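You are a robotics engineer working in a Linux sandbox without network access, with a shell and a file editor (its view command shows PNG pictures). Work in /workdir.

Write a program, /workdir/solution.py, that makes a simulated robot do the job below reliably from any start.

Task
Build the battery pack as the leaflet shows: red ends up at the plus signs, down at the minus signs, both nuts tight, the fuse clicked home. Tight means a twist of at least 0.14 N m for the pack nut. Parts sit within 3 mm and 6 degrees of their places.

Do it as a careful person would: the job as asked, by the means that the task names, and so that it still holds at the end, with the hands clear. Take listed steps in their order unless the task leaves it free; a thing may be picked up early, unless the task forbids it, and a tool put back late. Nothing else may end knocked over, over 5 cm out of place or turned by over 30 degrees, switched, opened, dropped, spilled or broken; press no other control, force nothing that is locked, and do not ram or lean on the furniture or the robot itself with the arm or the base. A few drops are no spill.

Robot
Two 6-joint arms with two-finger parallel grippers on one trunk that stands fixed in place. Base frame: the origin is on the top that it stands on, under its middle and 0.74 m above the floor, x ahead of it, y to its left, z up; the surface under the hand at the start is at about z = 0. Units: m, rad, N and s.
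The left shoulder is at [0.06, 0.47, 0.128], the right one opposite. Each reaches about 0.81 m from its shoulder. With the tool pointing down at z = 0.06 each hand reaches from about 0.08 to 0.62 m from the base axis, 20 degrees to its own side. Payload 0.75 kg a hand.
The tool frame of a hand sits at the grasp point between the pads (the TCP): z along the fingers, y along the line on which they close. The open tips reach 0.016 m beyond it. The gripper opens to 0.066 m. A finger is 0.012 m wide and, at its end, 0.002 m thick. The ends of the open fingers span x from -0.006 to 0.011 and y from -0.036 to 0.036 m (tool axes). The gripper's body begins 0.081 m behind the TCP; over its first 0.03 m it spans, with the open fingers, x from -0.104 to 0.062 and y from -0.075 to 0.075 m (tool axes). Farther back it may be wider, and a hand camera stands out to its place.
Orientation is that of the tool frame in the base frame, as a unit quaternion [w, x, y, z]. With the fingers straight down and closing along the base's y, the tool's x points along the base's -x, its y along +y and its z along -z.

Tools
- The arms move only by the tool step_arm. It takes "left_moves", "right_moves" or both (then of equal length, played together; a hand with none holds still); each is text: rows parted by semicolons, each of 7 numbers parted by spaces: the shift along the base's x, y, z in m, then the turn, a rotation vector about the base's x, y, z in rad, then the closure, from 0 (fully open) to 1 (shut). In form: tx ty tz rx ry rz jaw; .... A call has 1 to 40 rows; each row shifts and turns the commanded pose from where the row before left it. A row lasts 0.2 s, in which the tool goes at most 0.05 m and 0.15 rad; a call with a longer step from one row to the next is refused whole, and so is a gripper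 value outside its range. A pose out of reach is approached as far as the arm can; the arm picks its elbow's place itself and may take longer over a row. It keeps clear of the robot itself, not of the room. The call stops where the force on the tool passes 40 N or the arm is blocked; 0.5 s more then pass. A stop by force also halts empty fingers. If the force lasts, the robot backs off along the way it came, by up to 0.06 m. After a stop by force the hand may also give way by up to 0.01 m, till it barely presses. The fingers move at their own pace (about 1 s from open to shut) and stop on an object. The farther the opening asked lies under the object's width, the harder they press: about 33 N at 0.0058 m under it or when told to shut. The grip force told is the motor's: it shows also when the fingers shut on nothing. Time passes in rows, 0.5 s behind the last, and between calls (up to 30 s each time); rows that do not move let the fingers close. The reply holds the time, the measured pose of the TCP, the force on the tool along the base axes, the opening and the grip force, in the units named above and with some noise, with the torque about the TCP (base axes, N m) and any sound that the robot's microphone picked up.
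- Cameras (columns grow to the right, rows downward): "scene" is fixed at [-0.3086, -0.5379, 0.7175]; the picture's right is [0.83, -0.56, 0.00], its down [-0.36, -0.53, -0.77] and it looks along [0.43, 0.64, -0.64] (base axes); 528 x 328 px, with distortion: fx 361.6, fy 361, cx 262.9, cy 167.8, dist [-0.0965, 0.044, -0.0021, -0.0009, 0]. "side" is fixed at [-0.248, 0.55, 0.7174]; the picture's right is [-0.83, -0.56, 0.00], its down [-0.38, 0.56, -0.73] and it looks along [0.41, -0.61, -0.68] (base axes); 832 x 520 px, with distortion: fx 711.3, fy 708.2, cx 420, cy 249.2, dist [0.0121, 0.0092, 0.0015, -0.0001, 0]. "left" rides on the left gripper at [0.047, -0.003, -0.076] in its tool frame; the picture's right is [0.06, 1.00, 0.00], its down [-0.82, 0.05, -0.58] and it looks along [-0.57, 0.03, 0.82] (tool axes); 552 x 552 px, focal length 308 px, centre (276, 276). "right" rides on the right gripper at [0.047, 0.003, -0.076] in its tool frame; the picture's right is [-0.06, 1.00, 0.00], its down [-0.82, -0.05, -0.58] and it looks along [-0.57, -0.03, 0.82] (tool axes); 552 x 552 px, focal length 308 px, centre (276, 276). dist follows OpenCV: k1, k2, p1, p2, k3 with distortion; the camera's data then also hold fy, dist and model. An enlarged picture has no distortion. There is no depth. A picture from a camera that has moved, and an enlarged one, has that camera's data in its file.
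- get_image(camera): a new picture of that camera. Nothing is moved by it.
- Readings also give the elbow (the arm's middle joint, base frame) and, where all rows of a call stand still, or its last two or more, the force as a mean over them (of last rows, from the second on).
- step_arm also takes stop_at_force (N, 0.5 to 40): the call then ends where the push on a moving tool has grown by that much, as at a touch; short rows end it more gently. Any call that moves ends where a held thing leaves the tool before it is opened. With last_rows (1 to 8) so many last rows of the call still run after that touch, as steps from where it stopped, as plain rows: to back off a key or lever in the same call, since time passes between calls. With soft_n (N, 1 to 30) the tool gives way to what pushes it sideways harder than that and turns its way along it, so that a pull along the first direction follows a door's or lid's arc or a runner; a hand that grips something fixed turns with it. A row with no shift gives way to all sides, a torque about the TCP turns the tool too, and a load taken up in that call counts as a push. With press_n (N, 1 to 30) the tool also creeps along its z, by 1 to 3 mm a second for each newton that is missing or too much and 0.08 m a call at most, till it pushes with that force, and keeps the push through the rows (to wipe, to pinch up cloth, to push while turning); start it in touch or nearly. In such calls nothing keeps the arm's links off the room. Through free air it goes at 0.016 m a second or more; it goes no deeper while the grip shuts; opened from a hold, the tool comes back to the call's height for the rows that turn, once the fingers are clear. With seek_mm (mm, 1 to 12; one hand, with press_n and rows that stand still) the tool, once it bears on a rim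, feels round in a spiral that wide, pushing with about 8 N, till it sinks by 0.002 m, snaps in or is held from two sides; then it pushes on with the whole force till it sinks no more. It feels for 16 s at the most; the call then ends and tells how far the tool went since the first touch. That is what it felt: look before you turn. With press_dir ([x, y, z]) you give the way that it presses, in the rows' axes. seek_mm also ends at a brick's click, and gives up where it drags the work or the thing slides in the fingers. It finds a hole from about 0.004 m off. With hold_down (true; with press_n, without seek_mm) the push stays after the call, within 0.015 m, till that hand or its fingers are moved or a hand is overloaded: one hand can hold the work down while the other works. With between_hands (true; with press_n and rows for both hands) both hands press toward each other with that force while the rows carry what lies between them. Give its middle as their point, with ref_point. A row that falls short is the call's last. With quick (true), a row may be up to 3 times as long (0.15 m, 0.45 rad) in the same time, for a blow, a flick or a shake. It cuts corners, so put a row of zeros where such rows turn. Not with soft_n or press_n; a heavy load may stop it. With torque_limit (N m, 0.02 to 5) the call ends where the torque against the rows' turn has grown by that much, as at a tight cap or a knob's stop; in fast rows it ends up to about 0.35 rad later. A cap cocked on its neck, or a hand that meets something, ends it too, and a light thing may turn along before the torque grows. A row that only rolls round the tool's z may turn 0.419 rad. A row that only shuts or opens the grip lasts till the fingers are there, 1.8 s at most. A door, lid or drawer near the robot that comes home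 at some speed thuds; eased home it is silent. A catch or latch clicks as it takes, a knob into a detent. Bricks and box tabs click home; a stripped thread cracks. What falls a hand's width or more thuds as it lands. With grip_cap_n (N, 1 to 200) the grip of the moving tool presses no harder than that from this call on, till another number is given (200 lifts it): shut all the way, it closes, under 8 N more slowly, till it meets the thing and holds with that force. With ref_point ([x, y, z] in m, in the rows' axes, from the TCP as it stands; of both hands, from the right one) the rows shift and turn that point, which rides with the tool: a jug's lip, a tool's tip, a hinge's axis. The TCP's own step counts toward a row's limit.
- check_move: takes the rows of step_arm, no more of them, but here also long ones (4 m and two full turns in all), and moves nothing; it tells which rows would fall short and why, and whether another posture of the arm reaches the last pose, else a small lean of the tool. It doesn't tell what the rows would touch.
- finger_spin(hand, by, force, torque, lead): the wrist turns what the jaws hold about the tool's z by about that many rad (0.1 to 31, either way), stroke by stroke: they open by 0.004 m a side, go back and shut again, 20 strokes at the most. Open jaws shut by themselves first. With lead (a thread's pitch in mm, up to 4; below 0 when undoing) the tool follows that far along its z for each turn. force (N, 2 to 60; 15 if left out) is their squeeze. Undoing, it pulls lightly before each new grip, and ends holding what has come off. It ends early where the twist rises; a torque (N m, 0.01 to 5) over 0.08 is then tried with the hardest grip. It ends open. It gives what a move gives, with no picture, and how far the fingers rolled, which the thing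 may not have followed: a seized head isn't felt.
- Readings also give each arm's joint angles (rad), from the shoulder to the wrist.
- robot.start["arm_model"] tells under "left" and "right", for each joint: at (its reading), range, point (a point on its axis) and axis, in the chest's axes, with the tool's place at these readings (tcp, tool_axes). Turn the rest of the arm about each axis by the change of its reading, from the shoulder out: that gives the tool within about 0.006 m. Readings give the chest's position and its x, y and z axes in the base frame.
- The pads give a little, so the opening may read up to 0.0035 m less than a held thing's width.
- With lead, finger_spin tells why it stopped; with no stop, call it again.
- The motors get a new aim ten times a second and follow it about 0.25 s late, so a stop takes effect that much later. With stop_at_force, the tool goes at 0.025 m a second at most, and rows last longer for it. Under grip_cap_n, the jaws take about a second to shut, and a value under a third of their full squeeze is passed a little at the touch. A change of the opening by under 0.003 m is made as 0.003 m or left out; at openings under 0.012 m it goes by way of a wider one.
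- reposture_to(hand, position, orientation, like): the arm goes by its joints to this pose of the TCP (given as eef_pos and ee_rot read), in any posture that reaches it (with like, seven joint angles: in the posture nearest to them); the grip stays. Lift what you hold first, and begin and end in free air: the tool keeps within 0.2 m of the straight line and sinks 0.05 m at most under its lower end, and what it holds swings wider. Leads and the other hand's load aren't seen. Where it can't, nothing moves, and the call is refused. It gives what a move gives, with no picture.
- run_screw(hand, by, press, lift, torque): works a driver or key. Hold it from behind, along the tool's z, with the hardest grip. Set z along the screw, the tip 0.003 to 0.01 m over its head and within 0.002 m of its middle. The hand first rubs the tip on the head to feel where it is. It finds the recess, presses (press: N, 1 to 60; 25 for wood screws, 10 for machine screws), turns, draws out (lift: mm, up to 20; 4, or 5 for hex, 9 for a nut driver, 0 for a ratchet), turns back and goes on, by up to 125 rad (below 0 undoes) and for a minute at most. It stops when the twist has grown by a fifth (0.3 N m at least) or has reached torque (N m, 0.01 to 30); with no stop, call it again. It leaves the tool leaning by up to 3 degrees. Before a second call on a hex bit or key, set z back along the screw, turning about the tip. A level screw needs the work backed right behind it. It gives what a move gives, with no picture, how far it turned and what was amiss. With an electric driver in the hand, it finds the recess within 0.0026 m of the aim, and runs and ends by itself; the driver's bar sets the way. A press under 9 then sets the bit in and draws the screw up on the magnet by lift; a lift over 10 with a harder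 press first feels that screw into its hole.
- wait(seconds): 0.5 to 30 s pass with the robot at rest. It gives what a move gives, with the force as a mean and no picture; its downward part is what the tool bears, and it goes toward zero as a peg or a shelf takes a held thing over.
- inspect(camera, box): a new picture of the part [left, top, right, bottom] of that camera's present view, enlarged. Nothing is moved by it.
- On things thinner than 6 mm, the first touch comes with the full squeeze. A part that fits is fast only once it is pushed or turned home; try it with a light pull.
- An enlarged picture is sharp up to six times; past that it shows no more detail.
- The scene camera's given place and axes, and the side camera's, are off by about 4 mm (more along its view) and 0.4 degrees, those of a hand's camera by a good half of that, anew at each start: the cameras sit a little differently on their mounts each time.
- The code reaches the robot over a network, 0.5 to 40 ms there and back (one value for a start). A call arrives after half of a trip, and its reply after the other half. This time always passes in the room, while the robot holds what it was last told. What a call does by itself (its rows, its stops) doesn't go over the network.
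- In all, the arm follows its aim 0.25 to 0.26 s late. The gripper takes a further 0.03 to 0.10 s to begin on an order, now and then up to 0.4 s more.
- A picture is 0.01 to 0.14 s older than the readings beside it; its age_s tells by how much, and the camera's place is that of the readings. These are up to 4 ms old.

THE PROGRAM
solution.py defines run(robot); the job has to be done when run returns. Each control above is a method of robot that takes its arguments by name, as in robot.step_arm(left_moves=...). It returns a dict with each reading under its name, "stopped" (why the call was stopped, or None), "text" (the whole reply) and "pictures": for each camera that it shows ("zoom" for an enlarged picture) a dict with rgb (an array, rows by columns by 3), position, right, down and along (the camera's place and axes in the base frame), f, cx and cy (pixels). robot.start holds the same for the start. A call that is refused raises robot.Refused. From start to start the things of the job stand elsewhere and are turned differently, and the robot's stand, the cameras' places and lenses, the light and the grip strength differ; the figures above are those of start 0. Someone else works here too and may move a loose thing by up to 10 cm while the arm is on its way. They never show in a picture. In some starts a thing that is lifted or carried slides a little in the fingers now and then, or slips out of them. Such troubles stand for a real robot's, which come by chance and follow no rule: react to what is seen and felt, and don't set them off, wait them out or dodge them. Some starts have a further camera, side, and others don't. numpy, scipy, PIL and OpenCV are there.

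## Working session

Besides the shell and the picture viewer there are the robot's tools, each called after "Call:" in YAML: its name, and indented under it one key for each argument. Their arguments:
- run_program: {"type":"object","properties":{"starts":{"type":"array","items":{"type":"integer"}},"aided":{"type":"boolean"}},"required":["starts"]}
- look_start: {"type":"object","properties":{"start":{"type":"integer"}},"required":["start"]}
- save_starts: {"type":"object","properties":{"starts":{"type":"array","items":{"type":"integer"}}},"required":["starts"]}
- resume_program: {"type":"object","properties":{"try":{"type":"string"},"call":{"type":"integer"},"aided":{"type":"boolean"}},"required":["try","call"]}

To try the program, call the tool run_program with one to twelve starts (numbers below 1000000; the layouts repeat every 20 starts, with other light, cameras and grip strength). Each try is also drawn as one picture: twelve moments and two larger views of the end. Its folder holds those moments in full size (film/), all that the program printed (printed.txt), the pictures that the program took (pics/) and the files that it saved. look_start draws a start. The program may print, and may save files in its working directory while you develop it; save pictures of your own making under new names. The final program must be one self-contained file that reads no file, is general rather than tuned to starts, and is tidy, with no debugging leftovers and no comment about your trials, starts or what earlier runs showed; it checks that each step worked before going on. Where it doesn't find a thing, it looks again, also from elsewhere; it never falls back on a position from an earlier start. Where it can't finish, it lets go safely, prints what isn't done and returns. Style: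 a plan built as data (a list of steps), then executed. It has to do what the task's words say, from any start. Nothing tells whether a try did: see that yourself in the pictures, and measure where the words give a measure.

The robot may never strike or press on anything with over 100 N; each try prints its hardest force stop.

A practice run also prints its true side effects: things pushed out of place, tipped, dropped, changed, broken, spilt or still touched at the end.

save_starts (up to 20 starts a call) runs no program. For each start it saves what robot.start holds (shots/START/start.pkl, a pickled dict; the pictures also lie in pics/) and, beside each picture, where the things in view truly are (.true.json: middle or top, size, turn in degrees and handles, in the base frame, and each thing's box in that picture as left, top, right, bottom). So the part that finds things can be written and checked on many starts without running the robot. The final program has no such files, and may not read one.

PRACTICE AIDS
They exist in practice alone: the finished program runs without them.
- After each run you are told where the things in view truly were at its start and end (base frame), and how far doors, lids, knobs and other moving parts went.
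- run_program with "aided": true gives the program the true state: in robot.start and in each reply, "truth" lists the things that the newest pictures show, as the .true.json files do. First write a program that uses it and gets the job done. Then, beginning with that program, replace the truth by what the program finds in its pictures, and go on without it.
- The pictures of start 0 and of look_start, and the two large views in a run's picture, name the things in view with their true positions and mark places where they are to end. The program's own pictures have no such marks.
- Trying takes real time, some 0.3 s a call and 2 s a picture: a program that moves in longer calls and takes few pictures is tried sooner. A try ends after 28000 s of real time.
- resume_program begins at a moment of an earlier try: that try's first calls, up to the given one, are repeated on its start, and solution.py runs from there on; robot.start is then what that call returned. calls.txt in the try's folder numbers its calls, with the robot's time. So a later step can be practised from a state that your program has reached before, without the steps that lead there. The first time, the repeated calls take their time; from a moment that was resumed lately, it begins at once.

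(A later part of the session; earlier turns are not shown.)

```bash
cd /workdir/dev; cat src/d_body.py src/e_arm.py
```

```text
# ---------------------------------------------------------------- the robot's body

JOINTS = [0, 1, 3, 4, 5, 6]
LOWEST = np.array([-3.0, -1.75, 0.1, -2.88, 0.33, -2.88])
HIGHEST = np.array([3.0, 1.16, 3.04, 2.88, 2.05, 2.88])
UPPER_ARM, FOREARM, HAND = np.array([0.05955, 0, 0.3]), 0.3, 0.1997
TRUNK_FOOT, TRUNK_WAY = np.array([0, 0, 0.11]), unit(np.array([-0.3, 0, 0.39]))
OPENING = 0.066
TIP = 0.016
PAD_MIDDLE = 0.0034
MOUNTS = {"left": nudge([0.047, -0.003, -0.076, -0.49044, -0.46129, 1.45982]),
          "right": nudge([0.047, 0.003, -0.076, -0.46907, -0.49763, 1.57467])}


def about_y(angle):
    c, s = np.cos(angle), np.sin(angle)
    return np.array([[c, 0, s], [0, 1, 0], [-s, 0, c]])


def about_z(angle):
    c, s = np.cos(angle), np.sin(angle)
    return np.array([[c, -s, 0], [s, c, 0], [0, 0, 1]])


class Chain:
    """Kinematics of one arm: waist, shoulder, elbow, forearm roll, wrist pitch, wrist roll."""

    def __init__(self, side):
        self.sign = 1 if side == "left" else -1
        self.shoulder = np.array([0.06, 0.47 * self.sign, 0.128])

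    def frames(self, q):
        """The tool's pose, and a point on each joint's axis with that axis."""
        upper = about_z(-self.sign * q[0]) @ about_y(q[1])
        fore = upper @ about_y(q[2])
        hand = fore @ about_z(-self.sign * q[3]) @ about_y(q[4])
        elbow = self.shoulder + upper @ UPPER_ARM
        wrist = elbow + FOREARM * fore[:, 2]
        points = np.array([self.shoulder, self.shoulder, elbow, wrist, wrist, wrist])
        axes = np.array([-self.sign * EZ, upper[:, 1], upper[:, 1], -self.sign * fore[:, 2], hand[:, 1],
                         -self.sign * hand[:, 2]])
        return pose(wrist + HAND * hand[:, 2], hand @ about_z(-self.sign * q[5])), points, axes

    def tool(self, q):
        return self.frames(q)[0]

    def jacobian(self, q, point=(0, 0, 0)):
        T, points, axes = self.frames(q)
        return np.vstack([np.cross(axes, apply(T, point) - points).T, axes.T])

    def solve(self, T):
        """The joint angles for this pose, with the elbow up and the wrist bent forward, or None."""
        wrist = T[:3, 3] - HAND * T[:3, 2] - self.shoulder
        upper, bend = norm(UPPER_ARM), np.arctan2(UPPER_ARM[0], UPPER_ARM[2])
        cosine = (wrist @ wrist - upper ** 2 - FOREARM ** 2) / (2 * upper * FOREARM)
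        if abs(cosine) > 0.96:
            return None
        heading, fold = np.arctan2(wrist[1], wrist[0]), np.arccos(cosine)
        lift = np.arctan2(norm(wrist[:2]), wrist[2]) - np.arctan2(FOREARM * np.sin(fold), upper + FOREARM * cosine)
        rest = (about_z(heading) @ about_y(lift + fold)).T @ T[:3, :3]
        first, pitch = np.arctan2(rest[1, 2], rest[0, 2]), np.arccos(np.clip(rest[2, 2], -1, 1))
        last = yaw_of((about_z(first) @ about_y(pitch)).T @ rest)
        q = np.array([-self.sign * heading, lift - bend, fold + bend, -self.sign * first, pitch, -self.sign * last])
        return q if np.all((q > LOWEST) & (q < HIGHEST)) and (wrist[0] > 0.08 or self.clears_trunk(q)) else None

    def clears_trunk(self, q):
        """Tells if the forearm keeps its distance from the robot's own leaning trunk."""
        forearm = np.linspace(*self.frames(q)[1][2:4], 12)
        return np.linalg.norm(np.cross(forearm - TRUNK_FOOT, TRUNK_WAY), axis=1).min() > 0.115

    def gravity(self, q):
        """A rough measure of the weight's torque on each joint (N m)."""
        T, points, axes = self.frames(q)
        masses = ((0.7, (points[1] + points[2]) / 2, 2), (0.7, (points[2] + points[3]) / 2, 3),
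                  (0.7, apply(T, (0, 0, -0.12)), 6))
        return sum(np.sum(np.cross(at - points, -9.81 * mass * EZ) * axes, axis=1) * (np.arange(6) < carriers)
                   for mass, at, carriers in masses)

    def strain(self, q):
        """How awkward a posture is: it grows near the ends of the joints' ranges and of the arm's reach."""
        spare = np.minimum(q - LOWEST, HIGHEST - q)
        return float(np.sum(np.clip(1 - spare / 0.3, 0, 1) ** 2) + np.clip((1.2 - q[2]) / 0.5, 0, 2) ** 2)


def finger_corners(width):
    """The corners of the three lengths of each finger (mm, tool frame)."""
    levels = ((16, -2, 9, 0, 2.5), (-14, -13.5, 15, 2.7, 15.5), (-38, -19, 20, 5.5, 28), (-81, -25, 28, 7, 42))
    rings = [[(x, y, z) for x in (x0, x1) for y in (y0, y1)] for z, x0, x1, y0, y1 in levels]
    return [(np.array(a + b) + (0, width / MM / 2, 0)) * (1, side, 1)
            for side in (-1, 1) for a, b in zip(rings, rings[1:])]


PALM = [box((-40, 40), (-75, 75), (-120, -81)), box((-108, -40), (-24, 24), (-150, -81)),
        box((35, 65), (-15, 15), (-110, -68)), box((-40, 40), (-40, 40), (-230, -120))]


class Hand:
    """A hand at one opening: its shape, what its fingers hide, and its skin with the room that each point needs."""

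    made = {}

    def __init__(self, width):
        fingers = [Solid(corners) for corners in finger_corners(width)]
        self.shape = Shape(*fingers, *PALM)
        self.cover = Shape(*(Solid(c + 1.2 * np.sign(c - c.mean(0))) for c in finger_corners(width)))
        self.skin = np.vstack([piece.skin(gap * MM) for piece, gap in zip(self.shape.solids, (2.5, 5, 8) * 2 + (10,) * 4)])
        self.room = np.clip(0.08 * (0.006 - self.skin[:, 2]), 0, 0.008)

    @classmethod
    def at(cls, width):
        key = int(round(width / MM))
        if key not in cls.made:
            cls.made[key] = cls(key * MM)
        return cls.made[key]


def finger_edges(width):
    """The edges of the finger ends that a hand's camera sees against whatever lies behind."""
    rows = []
    for side in (-1, 1):
        near, far, back, outer, root = ((x * MM, side * (width / 2 + y * MM), z * MM) for x, y, z in (
            (8.4, 0, 16), (-1.5, 0, 16), (-12.7, 3.2, -14), (8.4, 2.06, 16), (14.4, 14.9, -14)))
        rows += [straight_edge(near, far, -EZ, DARK, 0.7 * MM), straight_edge(far, back, EX + side * EY, DARK, 1.5 * MM),
                 straight_edge(outer, root, -EX - EZ, DARK, 1.5 * MM)]
    return Shape(Mark(np.vstack(rows)))
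# ---------------------------------------------------------------- moving the arms

FAST, STEADY, SLOW = (0.036, 0.13), (0.016, 0.08), (0.004, 0.03)
STILL = np.array([0.015, 0.02, 0.03, 0.04, 0.04, 0.08]) * DEG
# A joint trails its aim by its friction, which grows with the weight that it bears, and sags under that weight.
FRICTION = np.array([0.11, 0.6, 0.58, 0.09, 0.21, 0.17]) * DEG
FRICTION_BY_WEIGHT = np.array([0, 0.095, -0.065, -0.052, 0.188, 0]) * DEG
SAG = np.array([0, -0.252, -0.115, -0.822, -0.4, 0]) * DEG
STIFFNESS = np.array([43, 265, 227, 10.4, 37, 10.4])
JOINT_SCATTER, AIM_SCATTER = np.full(6, 0.07 * DEG), np.r_[np.array([0.5, 0.5, 1.0]) * MM, [0.1 * DEG] * 3]


class Trouble(Exception):
    """Something did not go as planned."""


class Blocked(Trouble):
    """An arm has no way to where it is wanted."""


def told_camera(picture):
    axes = np.array([picture[name] for name in ("right", "down", "along")]).T
    return pose(picture["position"], Rotation.from_matrix(axes).as_matrix())


class Arm:
    """One arm. Its joints trail their aims, so each aim leads its joint; a Kalman filter keeps track of the aim."""

    def __init__(self, robot, side):
        self.side, self.chain = side, Chain(side)
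        self.offsets, self.mount, self.jaw = np.zeros(6), MOUNTS[side], 0.0
        self.load, self.grasp, self.grip = None, None, np.eye(4)
        lens = robot.start["pictures"][side]
        self.focus, self.centre, self.size = lens["f"], (lens["cx"], lens["cy"]), np.array(lens["rgb"].shape[1::-1])
        self.note(robot.start)
        self.told_mount = inv(self.chain.tool(self.read)) @ told_camera(lens)
        self.resync()

    def note(self, reply):
        w, x, y, z = reply[self.side + "_ee_rot"]
        self.read, self.width = np.array(reply[self.side + "_joint angles"])[JOINTS], reply[self.side + "_gripper_width"]
        self.locate(pose(reply[self.side + "_eef_pos"], Rotation.from_quat([x, y, z, w]).as_matrix()))

    def locate(self, told):
        """Refine the joints' readings by the tool's pose, which is told more finely."""
        trust = np.repeat([10.0, 0.7], 3)
        slopes = trust[:, None] * self.chain.jacobian(self.read)
        error = trust * gap_between(self.chain.tool(self.read), told)
        self.read = self.read + np.linalg.solve(slopes.T @ slopes + np.eye(6), slopes.T @ error)
        if self.load:
            self.load.pose = self.tool @ self.grip

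    def resync(self):
        """Take it that the aim just holds the arm where it stands, as it does after a call that the robot steered."""
        self.bias, self.ways = np.zeros(6), np.zeros(6)
        self.aimed = self.read + self.lead(self.joints, self.ways)
        self.aim = self.chain.tool(self.aimed)
        self.doubt = np.diag(np.r_[within((1.5, 1.5, 4), (0.5, 0.5, 0.5)), JOINT_SCATTER] ** 2)

    @property
    def joints(self):
        return self.read + self.offsets

    @property
    def tool(self):
        return self.chain.tool(self.joints)

    @property
    def camera(self):
        return self.tool @ self.mount

    @property
    def rolled(self):
        """The wrist's roll, counted in the way that tightens a nut."""
        return -self.chain.sign * self.read[5]

    def outlook(self, tool, cover):
        """A blank picture from this hand's camera at a tool pose, which tells what would be in sight."""
        blank = dict(rgb=np.zeros((*self.size[::-1], 1)), f=self.focus, cx=self.centre[0], cy=self.centre[1])
        return View(blank, tool @ self.mount, [(Hand.at(self.width).cover, tool), *cover])

    def lead(self, q, ways):
        """How far the aims have to be ahead of joints that move in these ways."""
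        weight = self.chain.gravity(q)
        return self.bias + SAG * weight + ways * (FRICTION + FRICTION_BY_WEIGHT * np.abs(weight))

    def line(self, goal, start=None):
        """Joint angles along the straight way to a pose, or None where it is out of reach."""
        path = [self.joints if start is None else start]
        here = self.chain.tool(path[0])
        way = gap_between(here, goal)
        count = int(max(norm(way[:3]) / 0.01, norm(way[3:]) / 0.08)) + 1
        for share in np.arange(1, count + 1) / count:
            q = self.chain.solve(between(here, goal, share))
            if q is None or np.abs(q - path[-1]).max() > 0.6:
                return None
            path.append(q)
        return path

    def sweep(self, goal, start=None):
        """Joint angles along the way to other joint angles."""
        start = self.joints if start is None else start
        return list(np.linspace(start, goal, int(np.abs(goal - start).max() / 0.05) + 2))

    def aims_for(self, path, pace):
        """One aim for each row, easing in and out, and the way in which each joint moves last."""
        path, tools = np.array(path), [self.chain.tool(q) for q in path]
        steps = [gap_between(a, b) for a, b in zip(tools, tools[1:])]
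        rows = np.r_[0, np.cumsum([max(norm(s[:3]) / pace[0], norm(s[3:]) / pace[1], 1e-9) for s in steps])]
        speeds = np.r_[0.5, np.ones(int(np.ceil(rows[-1] - 1.2))), 0.5, 0.2] if rows[-1] > 0.7 else np.array([2.0, 1.0])
        marks = np.r_[0, np.cumsum(speeds)] * rows[-1] / speeds.sum()
        stops = np.stack([np.interp(marks, rows, column) for column in path.T], axis=1)
        ways = np.sign(np.diff(stops, axis=0)) * (np.ptp(stops, axis=0) > STILL)
        return [q - self.offsets + self.lead(q, way) for q, way in zip(stops[1:], ways)], ways[-1]

    def rows_for(self, aims):
        rows = []
        for q in aims:
            goal = self.chain.tool(q)
            way = gap_between(self.aim, goal)
            for left in range(int(max(norm(way[:3]) / 0.048, norm(way[3:]) / 0.145)) + 1, 0, -1):
                step = np.round(gap_between(self.aim, goal) / left, 4)
                self.aim = pose(self.aim[:3, 3] + step[:3], rot(step[3:]) @ self.aim[:3, :3])
                rows.append(step)
            self.aimed = q
        return rows

    def scatter(self):
        """The covariance of where the joints come to rest."""
        slopes = np.linalg.inv(self.chain.jacobian(self.aimed)) * AIM_SCATTER
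        return slopes @ slopes.T + np.diag(JOINT_SCATTER ** 2)

    def learn(self, before, ways):
        """Correct what is known of the aim, and of each joint's own bias, by where a move in free air has ended."""
        fading, used = np.exp(-norm(self.read - before) / 0.4 - 0.05), ways * (self.read - before) > 0.04 * DEG
        keeps, fresh = np.r_[np.ones(6), [fading] * 6], np.r_[np.zeros(6), (1 - fading ** 2) * JOINT_SCATTER ** 2]
        self.bias, self.doubt = fading * self.bias, np.outer(keeps, keeps) * self.doubt + np.diag(fresh)
        to_base = np.block([[np.eye(3), np.zeros((3, 3))], [np.zeros((3, 3)), self.aim[:3, :3]]])
        slopes = np.hstack([np.linalg.solve(self.chain.jacobian(self.aimed), to_base), -np.eye(6)])[used]
        gain = self.doubt @ slopes.T @ np.linalg.inv(slopes @ self.doubt @ slopes.T + self.scatter()[np.ix_(used, used)])
        step = gain @ (self.read + self.lead(self.joints, ways) - self.aimed)[used]
        log_lag(self, before, ways)  #dev
        self.doubt -= gain @ slopes @ self.doubt
        self.aim = pose(self.aim[:3, 3] + step[:3], self.aim[:3, :3] @ rot(step[3:6]))
        self.bias += step[6:]

    def correction(self, goal, point, slack):
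        """The step that brings a point of the tool to its place, with few joints moving and fewer turning round."""
        error = gap_between(self.tool @ pose(point), goal @ pose(point)) / slack
        slopes, scatter = self.chain.jacobian(self.joints, point) / slack[:, None], self.scatter()
        best = (np.inf, None)
        for used in map(np.array, itertools.product((0.0, 1.0), repeat=6)):
            some = slopes * used
            step = np.linalg.solve(some.T @ some + 25 * np.eye(6), some.T @ error)
            turning = np.diag((step * self.ways <= 0) * (0.15 * FRICTION) ** 2)
            cost = np.sum((error - some @ step) ** 2) + 0.6 * np.trace(some @ (scatter + turning) @ some.T)
            best = min(best, (cost, step), key=lambda pair: pair[0])
        return best[1]


class Body:
    """Both arms, and the calls that move them."""

    def __init__(self, robot):
        self.robot, self.reply = robot, robot.start
        self.left, self.right = self.arms = Arm(robot, "left"), Arm(robot, "right")

    def other(self, arm):
        return self.right if arm is self.left else self.left

    def call(self, control, **arguments):
        try:
            self.reply = getattr(self.robot, control)(**arguments)
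        except self.robot.Refused as refusal:
            raise Trouble(f"{control} was refused: {refusal}") from refusal
        for arm in self.arms:
            arm.note(self.reply)
        return self.reply

    def play(self, rows, **options):
        """Play rows (by arm) together; tells why they were stopped, if they were."""
        count = max(len(some) for some in rows.values())
        for first in range(0, count, 40):
            texts = {}
            for arm, some in rows.items():
                some = (list(some) + [np.zeros(6)] * count)[first:min(count, first + 40)]
                texts[arm.side + "_moves"] = ";".join(" ".join(f"{x:.4f}" for x in (*row, arm.jaw)) for row in some)
            reply = self.call("step_arm", **texts, **options)
            stopped = reply["stopped"] or "out of reach" * ("out of reach" in reply["text"])
            for arm in rows if stopped else ():
                arm.resync()
            for arm in self.arms:
                if arm.load and (arm.width < 0.0015 or arm in rows and "left the tool" in stopped):
                    self.lose(arm)
            if stopped:
                return stopped
        return None

    def lose(self, arm):
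        thing, arm.load = arm.load, None
        thing.sure = self.other(arm).load is thing
        thing.fallen = not thing.sure
        raise Trouble(f"the {thing} slipped out of the fingers")

    def follow(self, routes, pace=FAST, free=True):
        """Move arms along routes (paths of joint angles, one after another); free: they touch nothing at the end."""
        rows, ends = {}, {}
        for arm, route in routes.items():
            plans = [arm.aims_for(path, pace) for path in route]
            rows[arm] = arm.rows_for([aim for aims, _ in plans for aim in aims]) + [np.zeros(6)] * (2 if pace is FAST else 1)
            ends[arm] = route[-1][0] - arm.offsets, plans[-1][1]
            arm.ways = np.where(plans[-1][1], plans[-1][1], arm.ways)
        stopped = self.play(rows)
        if stopped:
            raise (Blocked if stopped == "out of reach" else Trouble)(f"a move was stopped: {stopped}")
        for arm in routes if free else ():
            arm.learn(*ends[arm])

    def straight(self, arm, goal, pace=STEADY, free=True):
        path = arm.line(goal)
        if path is None:
            raise Blocked(f"the {arm.side} arm does not reach")
        self.follow({arm: [path]}, pace, free)

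    def steer(self, arm, goal, point, slack, free=True):
        """One short step toward a pose; tells the shift and turn that a point of the tool then still lacks."""
        self.follow({arm: [[arm.joints, arm.joints + arm.correction(goal, point, slack)]]}, STEADY, free)
        error = gap_between(arm.tool @ pose(point), goal @ pose(point))
        trace("     steer", error * np.repeat([1e3, 57.3], 3))  #dev
        return error

    def settle(self, arm, goal, point, slack, tries):
        """Correct the pose in free air till a point of the tool is at its place, within slack."""
        error = gap_between(arm.tool @ pose(point), goal @ pose(point))
        for _ in range(tries):
            if norm(error / slack) < 1.25:
                break
            error = self.steer(arm, goal, point, slack)
            if norm(error[:3]) > 0.007:
                raise Trouble(f"the {arm.side} hand is held up")

    def set_jaw(self, arm, width):
        self.roll(arm, width, 0)

    def roll(self, arm, width, angle, step=0.4, **options):
        """Bring the jaws to a width, then turn the hand about its own axis; tells why that was stopped, if it was."""
        arm.jaw, count = float(np.clip(1 - width / OPENING, 0, 1)), int(np.ceil(abs(angle) / step))
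        row = np.r_[0, 0, 0, np.round(arm.aim[:3, 2] * angle / max(count, 1), 4)]
        arm.aim = pose(arm.aim[:3, 3], rot(row[3:] * count) @ arm.aim[:3, :3])
        arm.aimed = arm.aimed - np.r_[np.zeros(5), arm.chain.sign * angle]
        return self.play({arm: [np.zeros(6)] + [row] * count + [np.zeros(6)] * bool(count)}, **options)

    def press(self, arm, forces):
        """Push straight down with each force (N) in turn till something is heard, then ease off; tells if it was."""
        give = -arm.chain.jacobian(arm.joints, (0, 0, TIP))[2] / STIFFNESS
        start, heard = arm.read + arm.lead(arm.joints, np.zeros(6)), False
        for force in forces:
            stopped = self.play({arm: arm.rows_for(np.linspace(arm.aimed, start + force * give, 3)[1:]) + [np.zeros(6)] * 3})
            heard = any(sound in self.reply["text"] for sound in ("snap", "click"))
            say(self, arm, "press", force, stopped)  #dev
            if stopped or heard or norm(self.reply[arm.side + "_force"]) > 33:
                break
        eased = arm.read + arm.lead(arm.joints, np.zeros(6)) + 6 * give
        self.play({arm: arm.rows_for(np.linspace(arm.aimed, eased, 4)[1:]) + [np.zeros(6)] * 2})
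        say(self, arm, "eased")  #dev
        return heard

    def view(self, arm, points=None):
        """A picture from a hand's camera, enlarged to hold the given points."""
        box = None
        if points is not None:
            local = apply(inv(arm.camera), points)
            depth = np.maximum(local[:, 2:], 0.01)
            pixels = np.clip(arm.centre + arm.focus * local[:, :2] / depth, 0, arm.size)
            least = max(arm.size.min() / 4, 0.085 * arm.focus / depth.mean())
            side = int(min(max(1.15 * np.ptp(pixels, axis=0).max() + 20, least), arm.size.min()))
            corner = np.clip((pixels.min(0) + pixels.max(0) - side) / 2, 0, arm.size - side).astype(int)
            if side < 0.85 * arm.size.min():
                box = [int(x) for x in (*corner, *(corner + side))]
        if box:
            picture = self.robot.inspect(camera=arm.side, box=box)["pictures"]["zoom"]
        else:
            picture = self.robot.get_image(camera=arm.side)["pictures"][arm.side]
        arm.locate(told_camera(picture) @ inv(arm.told_mount))
        return View(picture, arm.camera, [(Hand.at(each.width).cover if each is arm else Hand.at(each.width).shape,
                                           each.tool) for each in self.arms])


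class Calibration:
    """Finds the arms' joint offsets and camera mounts from sightings of the fingers and of one standing thing."""

    SPREAD = np.r_[np.tile(np.r_[np.array([0.7, 0.7, 0.7, 4, 4, 4]) * DEG, [2.5 * MM] * 3, [0.25 * DEG] * 3], 2), 1, 1, 1]
    FLOOR = np.diag(np.square([0.15 * MM] * 3 + [0.12 * DEG] * 3))

    def __init__(self, arms):
        self.arms, self.fingers, self.sightings = arms, [], []
        self.values = np.zeros(27)
        self.set_arms()

    @property
    def thing(self):
        return flat(*self.values[24:26], 0, self.values[26])

    def weight(self, found):
        return np.linalg.inv(4 * np.linalg.inv(found.information + 1e-3 * np.eye(6)) + self.FLOOR)

    def has_fingers(self, arm):
        return any(sighting[0] is arm for sighting in self.fingers)

    def add_fingers(self, arm, view, found):
        self.fingers.append((arm, None, inv(view.camera) @ found.pose, self.weight(found)))

    def add(self, arm, view, found):
        if not self.sightings:
            self.values[24:] = *found.pose[:2, 3], yaw_of(found.pose)
        self.sightings.append((arm, arm.read, inv(view.camera) @ found.pose, self.weight(found)))

    def solve(self):
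        """Fit all sightings and set the arms; tells the worst misfit, in standard deviations."""
        for turn in range(10):
            prior = np.r_[self.values[:24], 0, 0, 0]
            stiffness, pull, worst = np.diag(self.SPREAD ** -2), -prior / self.SPREAD ** 2, 0
            for arm, read, seen, weight in self.fingers + self.sightings:
                first, slopes = 12 * self.arms.index(arm), np.zeros((6, 27))
                expected = inv(MOUNTS[arm.side] @ nudge(self.values[first + 6:first + 12]))
                if read is not None:
                    tool, points, axes = arm.chain.frames(read + self.values[first:first + 6])
                    expected = expected @ inv(tool) @ self.thing
                    slopes[:, first:first + 6] = -twists(self.thing, points, axes)
                    slopes[:3, 24:26], slopes[5, 26] = self.thing[:2, :3].T, 1
                slopes[:, first + 6:first + 12] = -carried(expected)
                error = six_of(inv(expected) @ seen)
                worst = max(worst, np.sqrt(error @ weight @ error))
                weight = weight / (1 + (error @ weight @ error) / 9 * (turn > 3))
                stiffness += slopes.T @ weight @ slopes
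                pull += slopes.T @ weight @ error
            self.values += np.linalg.solve(stiffness, pull)
        self.set_arms()
        return worst

    def set_arms(self):
        for arm, values in zip(self.arms, self.values[:24].reshape(2, 12)):
            arm.offsets, arm.mount = values[:6].copy(), MOUNTS[arm.side] @ nudge(values[6:])
```

```bash
cd /workdir/dev; cat src/f_parts.py src/g_scene.py
```

```text
# ---------------------------------------------------------------- the parts (mm, each in its own frame)

SOCKETS = [(x, y) for y in (12, -12) for x in (0, -24, 24)]
POSTS = [(-52, 0), (52, 0)]
ON_SIDE, ON_FACE, OVER = rot(90 * DEG * EY), rot(90 * DEG * EX), rot(180 * DEG * EX)

# Colours as ranges of hue (degrees) with the least saturation.
HUES = {"red": (-22, 14, 0.3), "orange": (14, 38, 0.3), "yellow": (36, 64, 0.3), "green": (105, 165, 0.42),
        "blue": (203, 250, 0.38)}


def is_plus(x, y):
    return (x == 0) == (y > 0)


def post_end(x, y, start):
    return Rod(x, y, (start, 92.2), 2.47, ANY, (), 1), disc(x, y, 93.6, 1.56, ANY, 1)


def holder_shape():
    pieces = [bevelled((-62, 62), (-30, 30), (0, 8), 1.6, DARK, foot=False)]
    for x, y in SOCKETS:
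        rim, paint, side = *((RED_RIM, RED) if is_plus(x, y) else (BLUE_RIM, BLUE)), np.sign(y)
        label = [(x + dx, 26.33 * side, z) for dx, z in ((-9.25, 9.85), (9.25, 9.85), (9.25, 25.9), (-9.25, 25.9))]
        pieces += [Rod(x, y, (6, 26.7), 12.1), disc(x, y, 28, 12.18, rim, 3), disc(x, y, 26.8, 9.2, minus(rim), 3),
                   polygon(label, paint, 4, side * EY)]
    for x, y in POSTS:
        pieces += [Rod(x, y, (20, 74), 3.4, ANY, (), 3), *post_end(x, y, 76)]
    return Shape(*pieces, box((-36, 36), (-26, -24.5), (6, 27.9)), box((-36, 36), (24.5, 26), (6, 27.9)))


def cell_shape():
    return Shape(Rod(0, 0, (-31.35, 9.3), 9.1, GREEN, (0,)), Rod(0, 0, (9.3, 31.15), 9.1, RED, (1,)), band(9.3, 9.1, RED),
                 disc(0, 0, 31.85, 6.98, minus(RED)), disc(0, 0, -32.5, 6.83, minus(GREEN)))


def plate_shape():
    strips = [patch((x - 5.2, x + 5.2), (-18.2, 18.2), 0.2, NOT_BLUE) for x in (-24, 0, 24)]
    dots = [disc(x, y, 0.4, 2.84, YELLOW) for x, y in SOCKETS]
    holes = [disc(x, y, 0, 2.8, NOT_BLUE, 1) for x, y in POSTS]
    return Shape(box((-62, 62), (-27, 27), (-3.2, 0), BLUE), box((-36, 36), (-24, 24), (-9.5, -3.2)), *strips, *dots, *holes)


def board_shape():
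    chips = [box((x - 5, x + 5), (y - 4, y + 4), (0, 2), NOT_GREEN, 2) for x in (-29, 29) for y in (-11, 11)]
    holes = [disc(x, y, 0, 2.97, ANY, 1) for x, y in POSTS]
    return Shape(box((-62, 62), (-21, 21), (-3.2, 0), GREEN), box((-11.55, 11.55), (-13.65, -4.35), (0, 9), NOT_GREEN, 2),
                 box((-7.5, 7.5), (9, 17), (0, 9), YELLOW, 2), *chips, *holes)


def nut_shape():
    return Shape(Rod(0, 0, (-10.1, 0), 9.62, RED, gap=1.5), Rod(0, 0, (-13, -10.1), 6), disc(0, 0, 0, 2.76, (-1, 0.3, 0.3), 0.8))


def fuse_shape():
    return Shape(bevelled((-9.45, 9.45), (-2.5, 2.5), (-12, 0), 0.75, ORANGE, 1), box((-7.5, 7.5), (-0.4, 0.4), (-20, -12)))


def tray_shape(x, y, *fittings):
    rims = [box(xs, ys, (0, 9)) for side in (-1, 1)
            for xs, ys in (((side * x, side * (x - 3)), (-y, y)), ((-x, x), (side * y, side * (y - 3))))]
    return Shape(box((-x, x), (-y, y), (0, 4)), *rims, *fittings, patch((-x, x), (-y, y), 9.2, WHITE, 6))


def leaflet_shape():
    face = [(0, -210, 0), (178, -210, 256), (178, 210, 256), (0, 210, 0)]
    return Shape(Solid(face + [(193, -210, 0), (193, 210, 0)]), polygon(np.array(face) - (0.5, 0, 0), WHITE, 10))


def lying(z, matrix=np.eye(3), turns=1, arc=360, middle=0):
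    """The poses in which a thing rests at a height (mm), at so many turns about the vertical."""
    yaws = middle + arc * ((np.arange(turns) + 0.5) / turns - 0.5)
    return [pose((0, 0, z * MM), rot(yaw * DEG * EZ) @ matrix) for yaw in yaws]


class Grasp:
    """A way to hold a thing: the fingers pass point going along approach, by depth, and close on width (all mm)."""

    def __init__(self, point, approach, closing, depth, width, gap, middle=PAD_MIDDLE / MM, cost=0.0):
        across = np.cross(closing, approach)
        self.pose = pose((np.array(point) + approach * (depth - TIP / MM) - across * middle) * MM,
                         np.c_[across, closing, approach])
        self.depth, self.width, self.cost = depth * MM, width * MM, cost
        self.opening = min(OPENING, (width + 2 * gap) * MM)


def around(count):
    return [rot(2 * np.pi * k / count * EZ) for k in range(count)]


def cell_grasps():
    ends = [Grasp((0, 0, 32.5 * end), -end * EZ, spin @ EY, 13, 18, 5, 2) for end in (1, -1) for spin in around(24)]
    sides = [Grasp((0, 0, along), spin @ about_y(lean * DEG) @ EX, way * spin @ EY, 6, 18, 6, cost=2 + abs(lean) / 30)
             for spin in around(12) for way in (1, -1) for along, lean in ((-12, 0), (12, 0), (-16, -30), (16, 30))]
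    return ends + sides


def grasps_across(points, depth, width, gap):
    """From above, closing along y, either way round; the first point is the best."""
    return [Grasp(point, -EZ, way * EY, depth, width, gap, cost=0.3 * bool(rank))
            for rank, point in enumerate(points) for way in (1, -1)]


class Kind:
    """What a kind of thing looks like, how it lies and how it is held.

    It is sought where its colours show at mark, within reach of that, in each of its rests; it may be rise higher or
    lower than such a rest and lean by so many degrees. Turned about its z by a turn over folds it is the same.
    """

    def __init__(self, name, shape, rests, count=1, colours="", mark=(0, 0, 0), reach=0, rise=1.0, lean=0.2, folds=1,
                 grasps=()):
        self.name, self.shape, self.rests, self.count, self.colours = name, shape, rests, count, colours.split()
        self.mark, self.reach, self.spread = np.array(mark) * MM, reach * MM, (30, 30, rise, lean, lean, 20)
        self.turns, self.grasps = [pose(matrix=spin) for spin in around(folds)], grasps
        self.skin, self.round, self.wide = shape.skin(4 * MM) if grasps else None, folds > 2, shape.radius > 0.05

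    def joined(self, part, T):
        """This kind with a part fixed to it; a wide part, which covers it, is from then on what it is found by."""
        whole = copy.copy(self)
        whole.shape = Shape(*self.shape.pieces, Placed(part.shape, T, part.wide))
        if part.wide:
            whole.colours, whole.mark, whole.reach = part.colours, apply(T, part.mark), part.reach
        return whole


LEAFLET = Kind("leaflet", leaflet_shape(), [lying(0, turns=9, arc=36)])
CELL_TRAY = Kind("cell tray", tray_shape(80, 85, *(Rod(x, y, (4, 18), 12.5) for x in (-35, 35) for y in (-50, 0, 50))),
                 [lying(0, turns=15, arc=75)])
LID_TRAY = Kind("lid tray", tray_shape(105, 90, box((-79, -69), (-62, -38), (4, 12)),
                                       *(box((-28, 3), (y - 2.5, y + 2.5), (4, 16)) for y in (-35, 35))),
                [lying(0, turns=15, arc=75)])
HOLDER = Kind("holder", holder_shape(), [lying(0, turns=36)], 1, "red blue", (0, 0, 25), 30, 0.7,
              grasps=[Grasp((way * x, 0, 26), -EZ, way * EY, 12, 52, 7, cost=cost)
                      for way in (1, -1) for x, cost in ((18, 0), (-24, 0.5))])
CELL = Kind("cell", cell_shape(), [lying(35), lying(11, ON_SIDE, 24), lying(33, OVER)], 6, "red", (0, 0, 25), 12, 2.5, 3, 24, cell_grasps())
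PLATE = Kind("plate", plate_shape(), [lying(14, turns=24, arc=180)], 1, "blue", (0, 0, 0), 40, 2.5, 3, 2,
             grasps_across([(x, 0, 0) for x in (0, -20, 20)], 6.5, 54, 6))
BOARD = Kind("board", board_shape(), [lying(14, turns=36)], 1, "yellow", (0, 13, 7), 8, 5, 8,
             grasps=grasps_across([(0, 1.7, 9)], 7, 30.7, 5))
NUT = Kind("nut", nut_shape(), [lying(16)], 2, "red", (0, 0, -3), 8, 2.5, 12, 24,
           [Grasp((0, 0, 0), -EZ, spin @ EY, 8, 20, 4, 0) for spin in around(24)])
FUSE = Kind("fuse", fuse_shape(), [lying(24, turns=18, arc=180)], 1, "orange", (0, 0, -3), 6, 1, 1.5, 2,
            grasps_across([(0, 0, 0)], 8, 5, 5))
WHITE_THINGS, LOOSE = (LEAFLET, LID_TRAY, CELL_TRAY), (CELL, BOARD, PLATE, NUT, FUSE)
FIXTURES = Shape(Rod(0, 0, (0, 45), 58), Rod(0, 0, (45, 115), 42),
                 Solid([(x + dx, dy, z) for x, z in ((0, 110), (-300, 500)) for dx in (-30, 30) for dy in (-25, 25)]),
                 *(Rod(60, y, zs, radius) for y in (-470, 470) for zs, radius in (((0, 15), 108), ((15, 190), 70))))
# ---------------------------------------------------------------- finding the things

SEEN, PLAINLY_SEEN = 0.5, 0.8
ROUGH = (30, 30, 20, 4, 4, 20)


class Thing:
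    """A thing, where it was last seen (pose), whether it is still taken to be there (sure), and if it has fallen."""

    def __init__(self, kind):
        self.kind, self.pose, self.sure, self.fallen = kind, None, False, False

    def __str__(self):
        return self.kind.name

    @property
    def shape(self):
        return self.kind.shape

    @property
    def corners(self):
        return apply(self.pose, self.shape.corners)


def on_table(points):
    return (np.abs(points[..., 1]) < 0.55) & (points[..., 0] > -0.25) & (points[..., 0] < 0.62)


def spots(view, kind):
    """Where on the table the kind's colours show together, the largest patches first (pixels)."""
    hue, saturation, value = cv2.split(cv2.cvtColor(view.blurred(0.6) / 255, cv2.COLOR_RGB2HSV))
    size = kind.reach * view.scale(view.on_level(view.centre * (1, 0.5), 0))
    masks = [((hue - first) % 360 < last - first) & (saturation > least) & (value > 0.12)
             for first, last, least in map(HUES.get, kind.colours)]
    mass = np.min([cv2.GaussianBlur(mask.astype(np.float32), (0, 0), max(0.4 * size, 1.0)) for mask in masks], axis=0)
    peaks = np.argwhere((mass >= cv2.dilate(mass, np.ones((5, 5)))) & (mass > 0.2 / len(masks) ** 2))
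    peaks = peaks[np.argsort(-mass[tuple(peaks.T)])][:, ::-1].astype(float)
    places = view.on_level(peaks, apply(kind.rests[0][0], kind.mark)[2] if kind.reach > 0.02 else 0.01)
    margin = 0.005 * np.array([EX, -EX, EY, -EY, 0 * EX]) * (kind.reach < 0.02)
    chosen = []
    for pixel in peaks[np.all([view.shows(places + step) for step in margin], axis=0) & on_table(places)]:
        if all(norm(pixel - other) > size for other in chosen):
            chosen.append(pixel)
    return chosen


def refine(view, shape, guesses, reach, spread, axes=np.eye(3)):
    """The best fit of a shape that lies within reach of one of the guessed poses, square to the axes' z."""
    fits = []
    for T in snap(view, shape, guesses, reach, axes[:, 2])[:2]:
        wide = np.clip(0.003 * view.scale(T[:3, 3]), 4, 14)
        fits.append((fit(view, shape, T, spread, reaches=(*np.geomspace(wide, 2, 5), 2), axes=axes), T))
    found, T = max(fits, key=lambda pair: pair[0].merit, default=(Fit(guesses[0]), None))
    if min(spread[3:5]) >= 4 and found.share > 0.2:
        found = polish(view, shape, found, spread, T, [spread[3] * share for share in (1.0, 0.45, 0.2)])
    return found


def identify(view, kind, pixel, spread):
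    """The best fit of a kind of thing whose colours show at this pixel."""
    fits = []
    for rest in kind.rests:
        marks = [apply(T, kind.mark) for T in rest]
        guesses = [shifted(T, view.on_level(pixel, mark[2]) - mark) for T, mark in zip(rest, marks)]
        fits.append(refine(view, kind.shape, guesses, kind.reach, spread))
    found = best_of(fits)
    if 0.3 < found.merit < PLAINLY_SEEN:
        found = best_of([found, refine(view, kind.shape, [found.pose], kind.reach, spread)])
    return found if found.count > 25 else Fit(found.pose)


def spot_holder(view):
    """The best fit of the holder anywhere in a picture whose camera's pose is only roughly known."""
    return best_of(identify(view, HOLDER, pixel, ROUGH) for pixel in spots(view, HOLDER)[:4])


def find_white(views, kind):
    """The best fit of a large white thing, tried where the table looks whitest."""
    fits = []
    grid = np.array([(x, y, 0) for x in np.arange(0.05, 0.6, 0.03) for y in np.arange(-0.36, 0.37, 0.03)])
    for view in views:
        if kind is LEAFLET:
            places = [(x, y, 0) for x in np.arange(0.25, 0.56, 0.075) for y in np.arange(-0.2, 0.21, 0.1)]
        else:
            whiteness = view.sample(view.project(grid)[None], 18.0)[0] @ WHITE
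            places = [grid[np.argmax(whiteness * view.shows(grid))]]
        guesses = [shifted(T, place) for place in places for T in kind.rests[0][1::3]]
        guesses = [T for T in guesses if view.exposure(kind.shape, T) > 0.3]
        for T in snap(view, kind.shape, guesses, 0.07)[:2] if guesses else ():
            turned = [T @ flat(0, 0, 0, turn * DEG) for turn in range(-8, 9, 2)]
            fits.append(refine(view, kind.shape, turned, 0.015, kind.spread))
    return max(fits, key=lambda found: found.share * np.sqrt(found.count), default=Fit(np.eye(4)))


class Scene:
    """What is known of the things on the table.

    Anything unknown lies below floor; misses lists (kind, place) wherever a near look did not find a thing.
    """

    def __init__(self):
        self.things = [Thing(kind) for kind in (*WHITE_THINGS, HOLDER, *LOOSE) for _ in range(kind.count)]
        self.holder, self.floor, self.misses = self.all(HOLDER)[0], 0.1, []

    def all(self, kind):
        return [thing for thing in self.things if thing.kind is kind]

    def found(self, kind):
        return [thing for thing in self.all(kind) if thing.sure]

    def cover(self, *without):
        return [(FIXTURES, np.eye(4))] + [(thing.shape, thing.pose) for thing in self.things if thing.sure
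                                          and thing not in without and thing.kind not in (CELL_TRAY, LID_TRAY)]

    def distance(self, points, without=(), floor=True):
        """How far each point is from the table and the things on it."""
        distance = np.minimum(points[:, 2] - self.floor if floor else np.inf, FIXTURES.distance(points))
        for thing in self.things:
            if thing not in without and thing.pose is not None:
                distance = np.minimum(distance, thing.shape.distance(apply(inv(thing.pose), points)))
        return distance

    def find_white_things(self, views):
        for kind in WHITE_THINGS:
            cover = [(thing.shape, thing.pose) for thing in self.things if thing.sure and thing.kind is not kind]
            found, (thing,) = find_white([view.behind(cover) for view in views], kind), self.all(kind)
            trace("  white", kind.name, found.share, found.count, found.pose[:3, 3] / MM, yaw_of(found.pose) / DEG)  #dev
            if found.merit > SEEN:
                thing.pose, thing.sure = found.pose, True

    def likeliest(self, views, kind, spread, tried):
        """The best fit of a kind wherever its colours show and no known thing accounts for that."""
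        fits = []
        for view in views:
            free = view.behind(self.cover())
            for pixel in spots(free, kind)[:kind.count + 3]:
                if (view, *pixel) not in tried:
                    tried[(view, *pixel)] = identify(free, kind, pixel, spread)
                    found = tried[(view, *pixel)]  #dev
                    trace("  try", kind.name, pixel, found.merit, found.count, found.pose[:3, 3] / MM, found.pose[2, 2])  #dev
                found = tried[(view, *pixel)]
                doubts = sum(of is kind and norm(found.pose[:2, 3] - place) < 0.012 for of, place in self.misses)
                fits.append((found.merit - 0.15 * doubts, found.pose))
                if fits[-1][0] > PLAINLY_SEEN:
                    return fits[-1]
        return max(fits, key=lambda pair: pair[0], default=(0, None))

    def search(self, views, kind, spread=None):
        """Look for the missing things of a kind."""
        tried = {}
        while missing := [thing for thing in self.all(kind) if not thing.sure]:
            merit, T = self.likeliest(views, kind, spread or kind.spread, tried)
            if merit < SEEN:
                return
            thing = min(missing, key=lambda one: 0.1 if one.pose is None else norm((one.pose - T)[:3, 3]))
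            thing.pose, thing.sure = T, True
            thing.merit = merit  #dev
```

```bash
cd /workdir/dev; cat src/h_work.py
```

```text
# ---------------------------------------------------------------- travelling and looking

STAND_OFF = 0.04
FITTED = (4, 4, 3, 0.3, 0.3, 0.3)
TRAVEL_ROOM, WIDE_ROOM = 0.006, 0.02
# Places to look from, for the left hand (the right one's are mirrored): position, yaw and pitch in degrees.
OVERVIEWS = [((0.25, 0.18, 0.3), 0, 0), ((0.07, 0.18, 0.3), 0, 0)]
SIDE_VIEWS = [((0.16, 0.27, 0.2), -70, 10), ((0.3, 0.27, 0.22), -110, 10), ((0.2, 0.04, 0.22), 60, 0),
              ((0.1, 0.1, 0.24), -130, 0), ((0.3, 0.36, 0.25), 0, 0), ((0.0, 0.22, 0.25), -150, 0)]
HOLDER_VIEWS = [((0.0, 0.12, 0.155), -90, 34), ((0.03, 0.07, 0.16), -126, 0), ((-0.06, 0.04, 0.16), -23, 0)]


def backed(T, distance):
    return T @ pose((0, 0, -distance))


def raised(T, height):
    return shifted(T, height * EZ)


def level(T):
    return flat(*T[:2, 3], 0, yaw_of(T))


def looking(arm, position, yaw, pitch, origin=(0, 0, 0)):
    """A tool pose with the fingers down, leaning forward by pitch, mirrored for the right hand."""
    sign = arm.chain.sign
    return pose(np.array(position) * (1, sign, 1) + origin,
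                about_z(sign * yaw * DEG) @ about_y(-pitch * DEG) @ fingers_down(0))


class Traveller(Body):
    """The robot with what it knows of the table: it finds clear ways and looks for things."""

    def __init__(self, robot):
        super().__init__(robot)
        self.scene = Scene()
        self.holder, self.mishaps, self.dice = self.scene.holder, 0, np.random.default_rng(0)

    def whim(self):
        """A chance cost that grows with each mishap, so that a step is not tried in the same way again and again."""
        return 0.4 * self.mishaps * self.dice.random()

    def room(self, arm, tool, width, without=(), load=None, apart=None):
        """The spare room round a hand at a tool pose, and round a load given as (thing, grip).

        apart is the other hand as (tool pose, width); without it that hand is taken to be out of the way.
        """
        hand = Hand.at(width)
        points, needs = hand.skin, hand.room
        if load:
            points = np.vstack([points, apply(load[1], load[0].kind.skin)])
            needs, without = np.r_[needs, np.zeros(len(load[0].kind.skin))], (*without, load[0])
        points = apply(tool, points)
        distance = self.scene.distance(points, without)
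        if apart:
            distance = np.minimum(distance, Hand.at(apart[1]).shape.distance(apply(inv(apart[0]), points)))
        return float(np.min(distance - needs))

    def room_at(self, arm, q, width):
        other, load = self.other(arm), (arm.load, arm.grip) if arm.load else None
        if not arm.chain.clears_trunk(q):
            return -0.01
        return self.room(arm, arm.chain.tool(q), width, load=load, apart=(other.tool, other.width))

    def routes(self, arm, goal):
        """Ways to some joint angles: direct, by way of higher places, and by way of the arm's resting place."""
        yield [arm.sweep(goal)]
        here, there = arm.tool, arm.chain.tool(goal)
        for by_rest, height in itertools.product((0, 1), (0.1, 0.14, 0.18, 0.23, 0.3)):
            up = arm.line(raised(here, max(0.0, height - here[2, 3])))
            down = arm.line(raised(there, max(0.0, height - there[2, 3])), goal)
            if up and down:
                stops = [up[-1], *[self.resting(arm)] * by_rest, down[-1]]
                paths = [up, *(arm.sweep(b, a) for a, b in zip(stops, stops[1:])), down[::-1]]
                yield [path for path in paths if np.abs(path[-1] - path[0]).max() > 0.004] or paths

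    def travel(self, arm, goal, opening=None, make_way=True):
        """Take a hand to a pose by a clear way, its empty fingers going to an opening; the other hand makes way."""
        q = arm.chain.solve(goal)
        if q is None:
            raise Blocked(f"the {arm.side} arm does not reach")
        other, width = self.other(arm), max(arm.width, opening or 0)
        if make_way and (norm((other.tool - goal)[:2, 3]) < 0.25 or other.tool[1, 3] * other.chain.sign < 0.08):
            self.rest(other)
        ends = [(arm.chain.tool(end), min(TRAVEL_ROOM, self.room_at(arm, end, width) - 0.001)) for end in (arm.joints, q)]

        def needed(stop, most):
            tool = arm.chain.tool(stop)
            return min(most, *(room + 0.15 * max(0.0, norm((tool - T)[:3, 3]) - 0.02) for T, room in ends))

        for most in (WIDE_ROOM, TRAVEL_ROOM):
            for route in self.routes(arm, q):
                if all(self.room_at(arm, stop, width) >= needed(stop, most) for path in route for stop in path[1:]):
                    if opening:
                        arm.jaw = 1 - opening / OPENING
                    return self.follow({arm: route})
        raise Blocked(f"no way is clear for the {arm.side} hand")

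    def resting(self, arm):
        return arm.chain.solve(looking(arm, (0.15, 0.28, 0.24), -40, 0))

    def rest(self, arm, make_way=True):
        """Take a hand to its resting place; where the other one is in its way, that one goes first."""
        if np.abs(arm.joints - self.resting(arm)).max() > 0.1:
            try:
                self.travel(arm, arm.chain.tool(self.resting(arm)), make_way=False)
            except Blocked:
                if not make_way:
                    raise
                self.rest(self.other(arm), False)
                self.rest(arm, False)

    def tour(self, places, arms):
        """Pictures from each place that an arm can get to."""
        for place, arm in itertools.product(places, arms):
            try:
                self.travel(arm, looking(arm, *place), None if arm.load else OPENING)
            except Blocked:
                continue
            yield arm, self.view(arm)

    def sight_fingers(self, calibration, arm, view):
        edges, bare, along = finger_edges(arm.width), copy.copy(view), view.camera[:3, 2]
        bare.cover = []
        guesses = snap(bare, edges, [shifted(arm.tool, along * depth * MM) for depth in (-6, -3, 0, 3, 6)], 0.008, along)
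        found = best_of(fit(bare, edges, T, (4, 4, 4, 0.3, 0.3, 0.3), arm.tool) for T in guesses)
        keep("fingers", bare, [(edges, found.pose)])  #dev
        if found.share > 0.8:
            calibration.add_fingers(arm, view, found)

    def calibrate(self):
        """Find the arms' true joint angles and cameras from pictures of their fingers and of the holder."""
        calibration, holder, found = Calibration(self.arms), self.holder, Fit(np.eye(4))
        for arm, view in self.tour(OVERVIEWS + SIDE_VIEWS, self.arms):
            if not calibration.has_fingers(arm):
                self.sight_fingers(calibration, arm, view)
            found = found if found.merit > 0.7 else spot_holder(view)
            if found.merit > 0.7 and all(map(calibration.has_fingers, self.arms)):
                break
        else:
            raise Trouble("the holder or the fingers are not seen")
        holder.pose, holder.sure, misfit = level(found.pose), True, np.inf
        for arm in self.arms:
            reach = 0.05
            for place in HOLDER_VIEWS:
                self.travel(arm, looking(arm, *place, origin=holder.pose[:3, 3]))
                view = self.view(arm, np.vstack([holder.corners + step * reach for step in (EX + EY, -EX - EY, EX - EY, EY - EX)]))
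                found = refine(view, holder.shape, [holder.pose @ flat(0, 0, 0, turn * DEG) for turn in range(-8, 9, 4)], reach, ROUGH)
                if found.merit < 0.7:
                    view = self.view(arm)
                    found = spot_holder(view)
                keep("calibrate", view, [(holder.shape, found.pose)])  #dev
                if found.merit < 0.65:
                    raise Trouble("the holder is not where it was")
                calibration.add(arm, view, found)
                misfit, holder.pose, reach = calibration.solve(), calibration.thing, 0.02
                trace("  calibrate", arm.side, found.share, found.count, "misfit", misfit, arm.offsets / DEG, holder.pose[:2, 3] / MM)  #dev
        if misfit > 6:
            raise Trouble("the pictures of the holder disagree")

    def survey(self, *wanted):
        """Find all things anew; look on from other places while one of the wanted kinds is not found."""
        scene, held = self.scene, [arm.load for arm in self.arms]
        for thing in scene.things:
            thing.sure = thing in held or (thing.sure and thing.kind in WHITE_THINGS)
        views = [view for _, view in self.tour(OVERVIEWS, self.arms)]
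        if not all(map(scene.found, WHITE_THINGS)):
            scene.find_white_things(views)
        others = self.tour(SIDE_VIEWS, self.arms[::-1])
        while views:
            for kind in (self.holder.kind, *LOOSE):
                scene.search(views, kind)
            for view in views:  #dev
                keep("survey", view, [(t.shape, t.pose) for t in scene.things if t.sure])  #dev
            lacking = [kind for kind in wanted if len(scene.found(kind)) < len(scene.all(kind))]
            views = [view for _, view in itertools.islice(others, 1 if lacking or not self.holder.sure else 0)]
        if not self.holder.sure or not scene.found(LEAFLET):
            raise Trouble("the holder or the leaflet is not seen")
        scene.floor = 0.0

    def sight(self, arm, thing, view=None, reach=0.008, spread=None):
        """Measure from near by where a thing lies."""
        kind, last = thing.kind, level(thing.pose) if thing is self.holder else thing.pose
        view = view or self.view(arm, thing.corners)
        view = view.behind(self.scene.cover(thing if thing in self.scene.things else self.holder))
        guesses = [pose(last[:3, 3], about_z(turn * DEG) @ last[:3, :3]) for turn in (0, -3, 3, -7, 7)[:1 if kind.round else 5]]
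        spread = spread or (kind.spread if thing in self.scene.things else FITTED)
        found = refine(view, kind.shape, guesses, reach, spread)
        if found.merit < 0.65:
            found = best_of([found, refine(view, kind.shape, [*guesses, found.pose], max(2 * reach, kind.reach), spread)])
        trace("  sight", str(thing), found.share, found.count, "moved", gap_between(thing.pose, found.pose) * np.repeat([1e3, 57.3], 3), found.pose[:3, 3] / MM)  #dev
        keep("sight " + str(thing), view, [(kind.shape, found.pose)])  #dev
        thing.sure = found.merit > 0.4
        if not thing.sure:
            self.scene.misses.append((kind, last[:2, 3]))
            raise Trouble(f"the {thing} is not where it was")
        thing.pose = found.pose
        for holding in self.arms:
            if holding.load is thing:
                holding.grip = inv(holding.tool) @ found.pose
        return found

    def sight_load(self, arm):
        """Measure how a thing sits in the fingers."""
        thing = arm.load
        view, tool = self.view(arm, thing.corners).behind(self.scene.cover(thing)), arm.tool
        pinch, spread, axes = tool @ pose((0, 0, TIP - arm.grasp.depth / 2)), (2, 2, 0.5, 1.5, 1, 3), tool[:3, [2, 0, 1]]
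        found = refine(view, thing.shape, [thing.pose], 0.002, spread, axes)
        if found.merit < 0.7:
            swung = [pinch @ pose(matrix=about_y(turn * DEG)) @ inv(pinch) @ thing.pose for turn in range(-30, 31, 5)]
            slid = refine(view, thing.shape, swung, 0.012, spread, axes)
            found = slid if slid.merit > found.merit + 0.12 else found
        trace("  in hand", str(thing), found.share, found.count, "off", (np.kron(np.eye(2), tool[:3, :3].T) @ gap_between(thing.pose, found.pose)) * np.repeat([1e3, 57.3], 3), arm.width)  #dev
        keep("in hand " + str(thing), view, [(thing.shape, found.pose)])  #dev
        if found.merit < 0.35:
            raise Trouble(f"the {thing} is not seen in the fingers")
        thing.pose, arm.grip = found.pose, inv(arm.tool) @ found.pose
```

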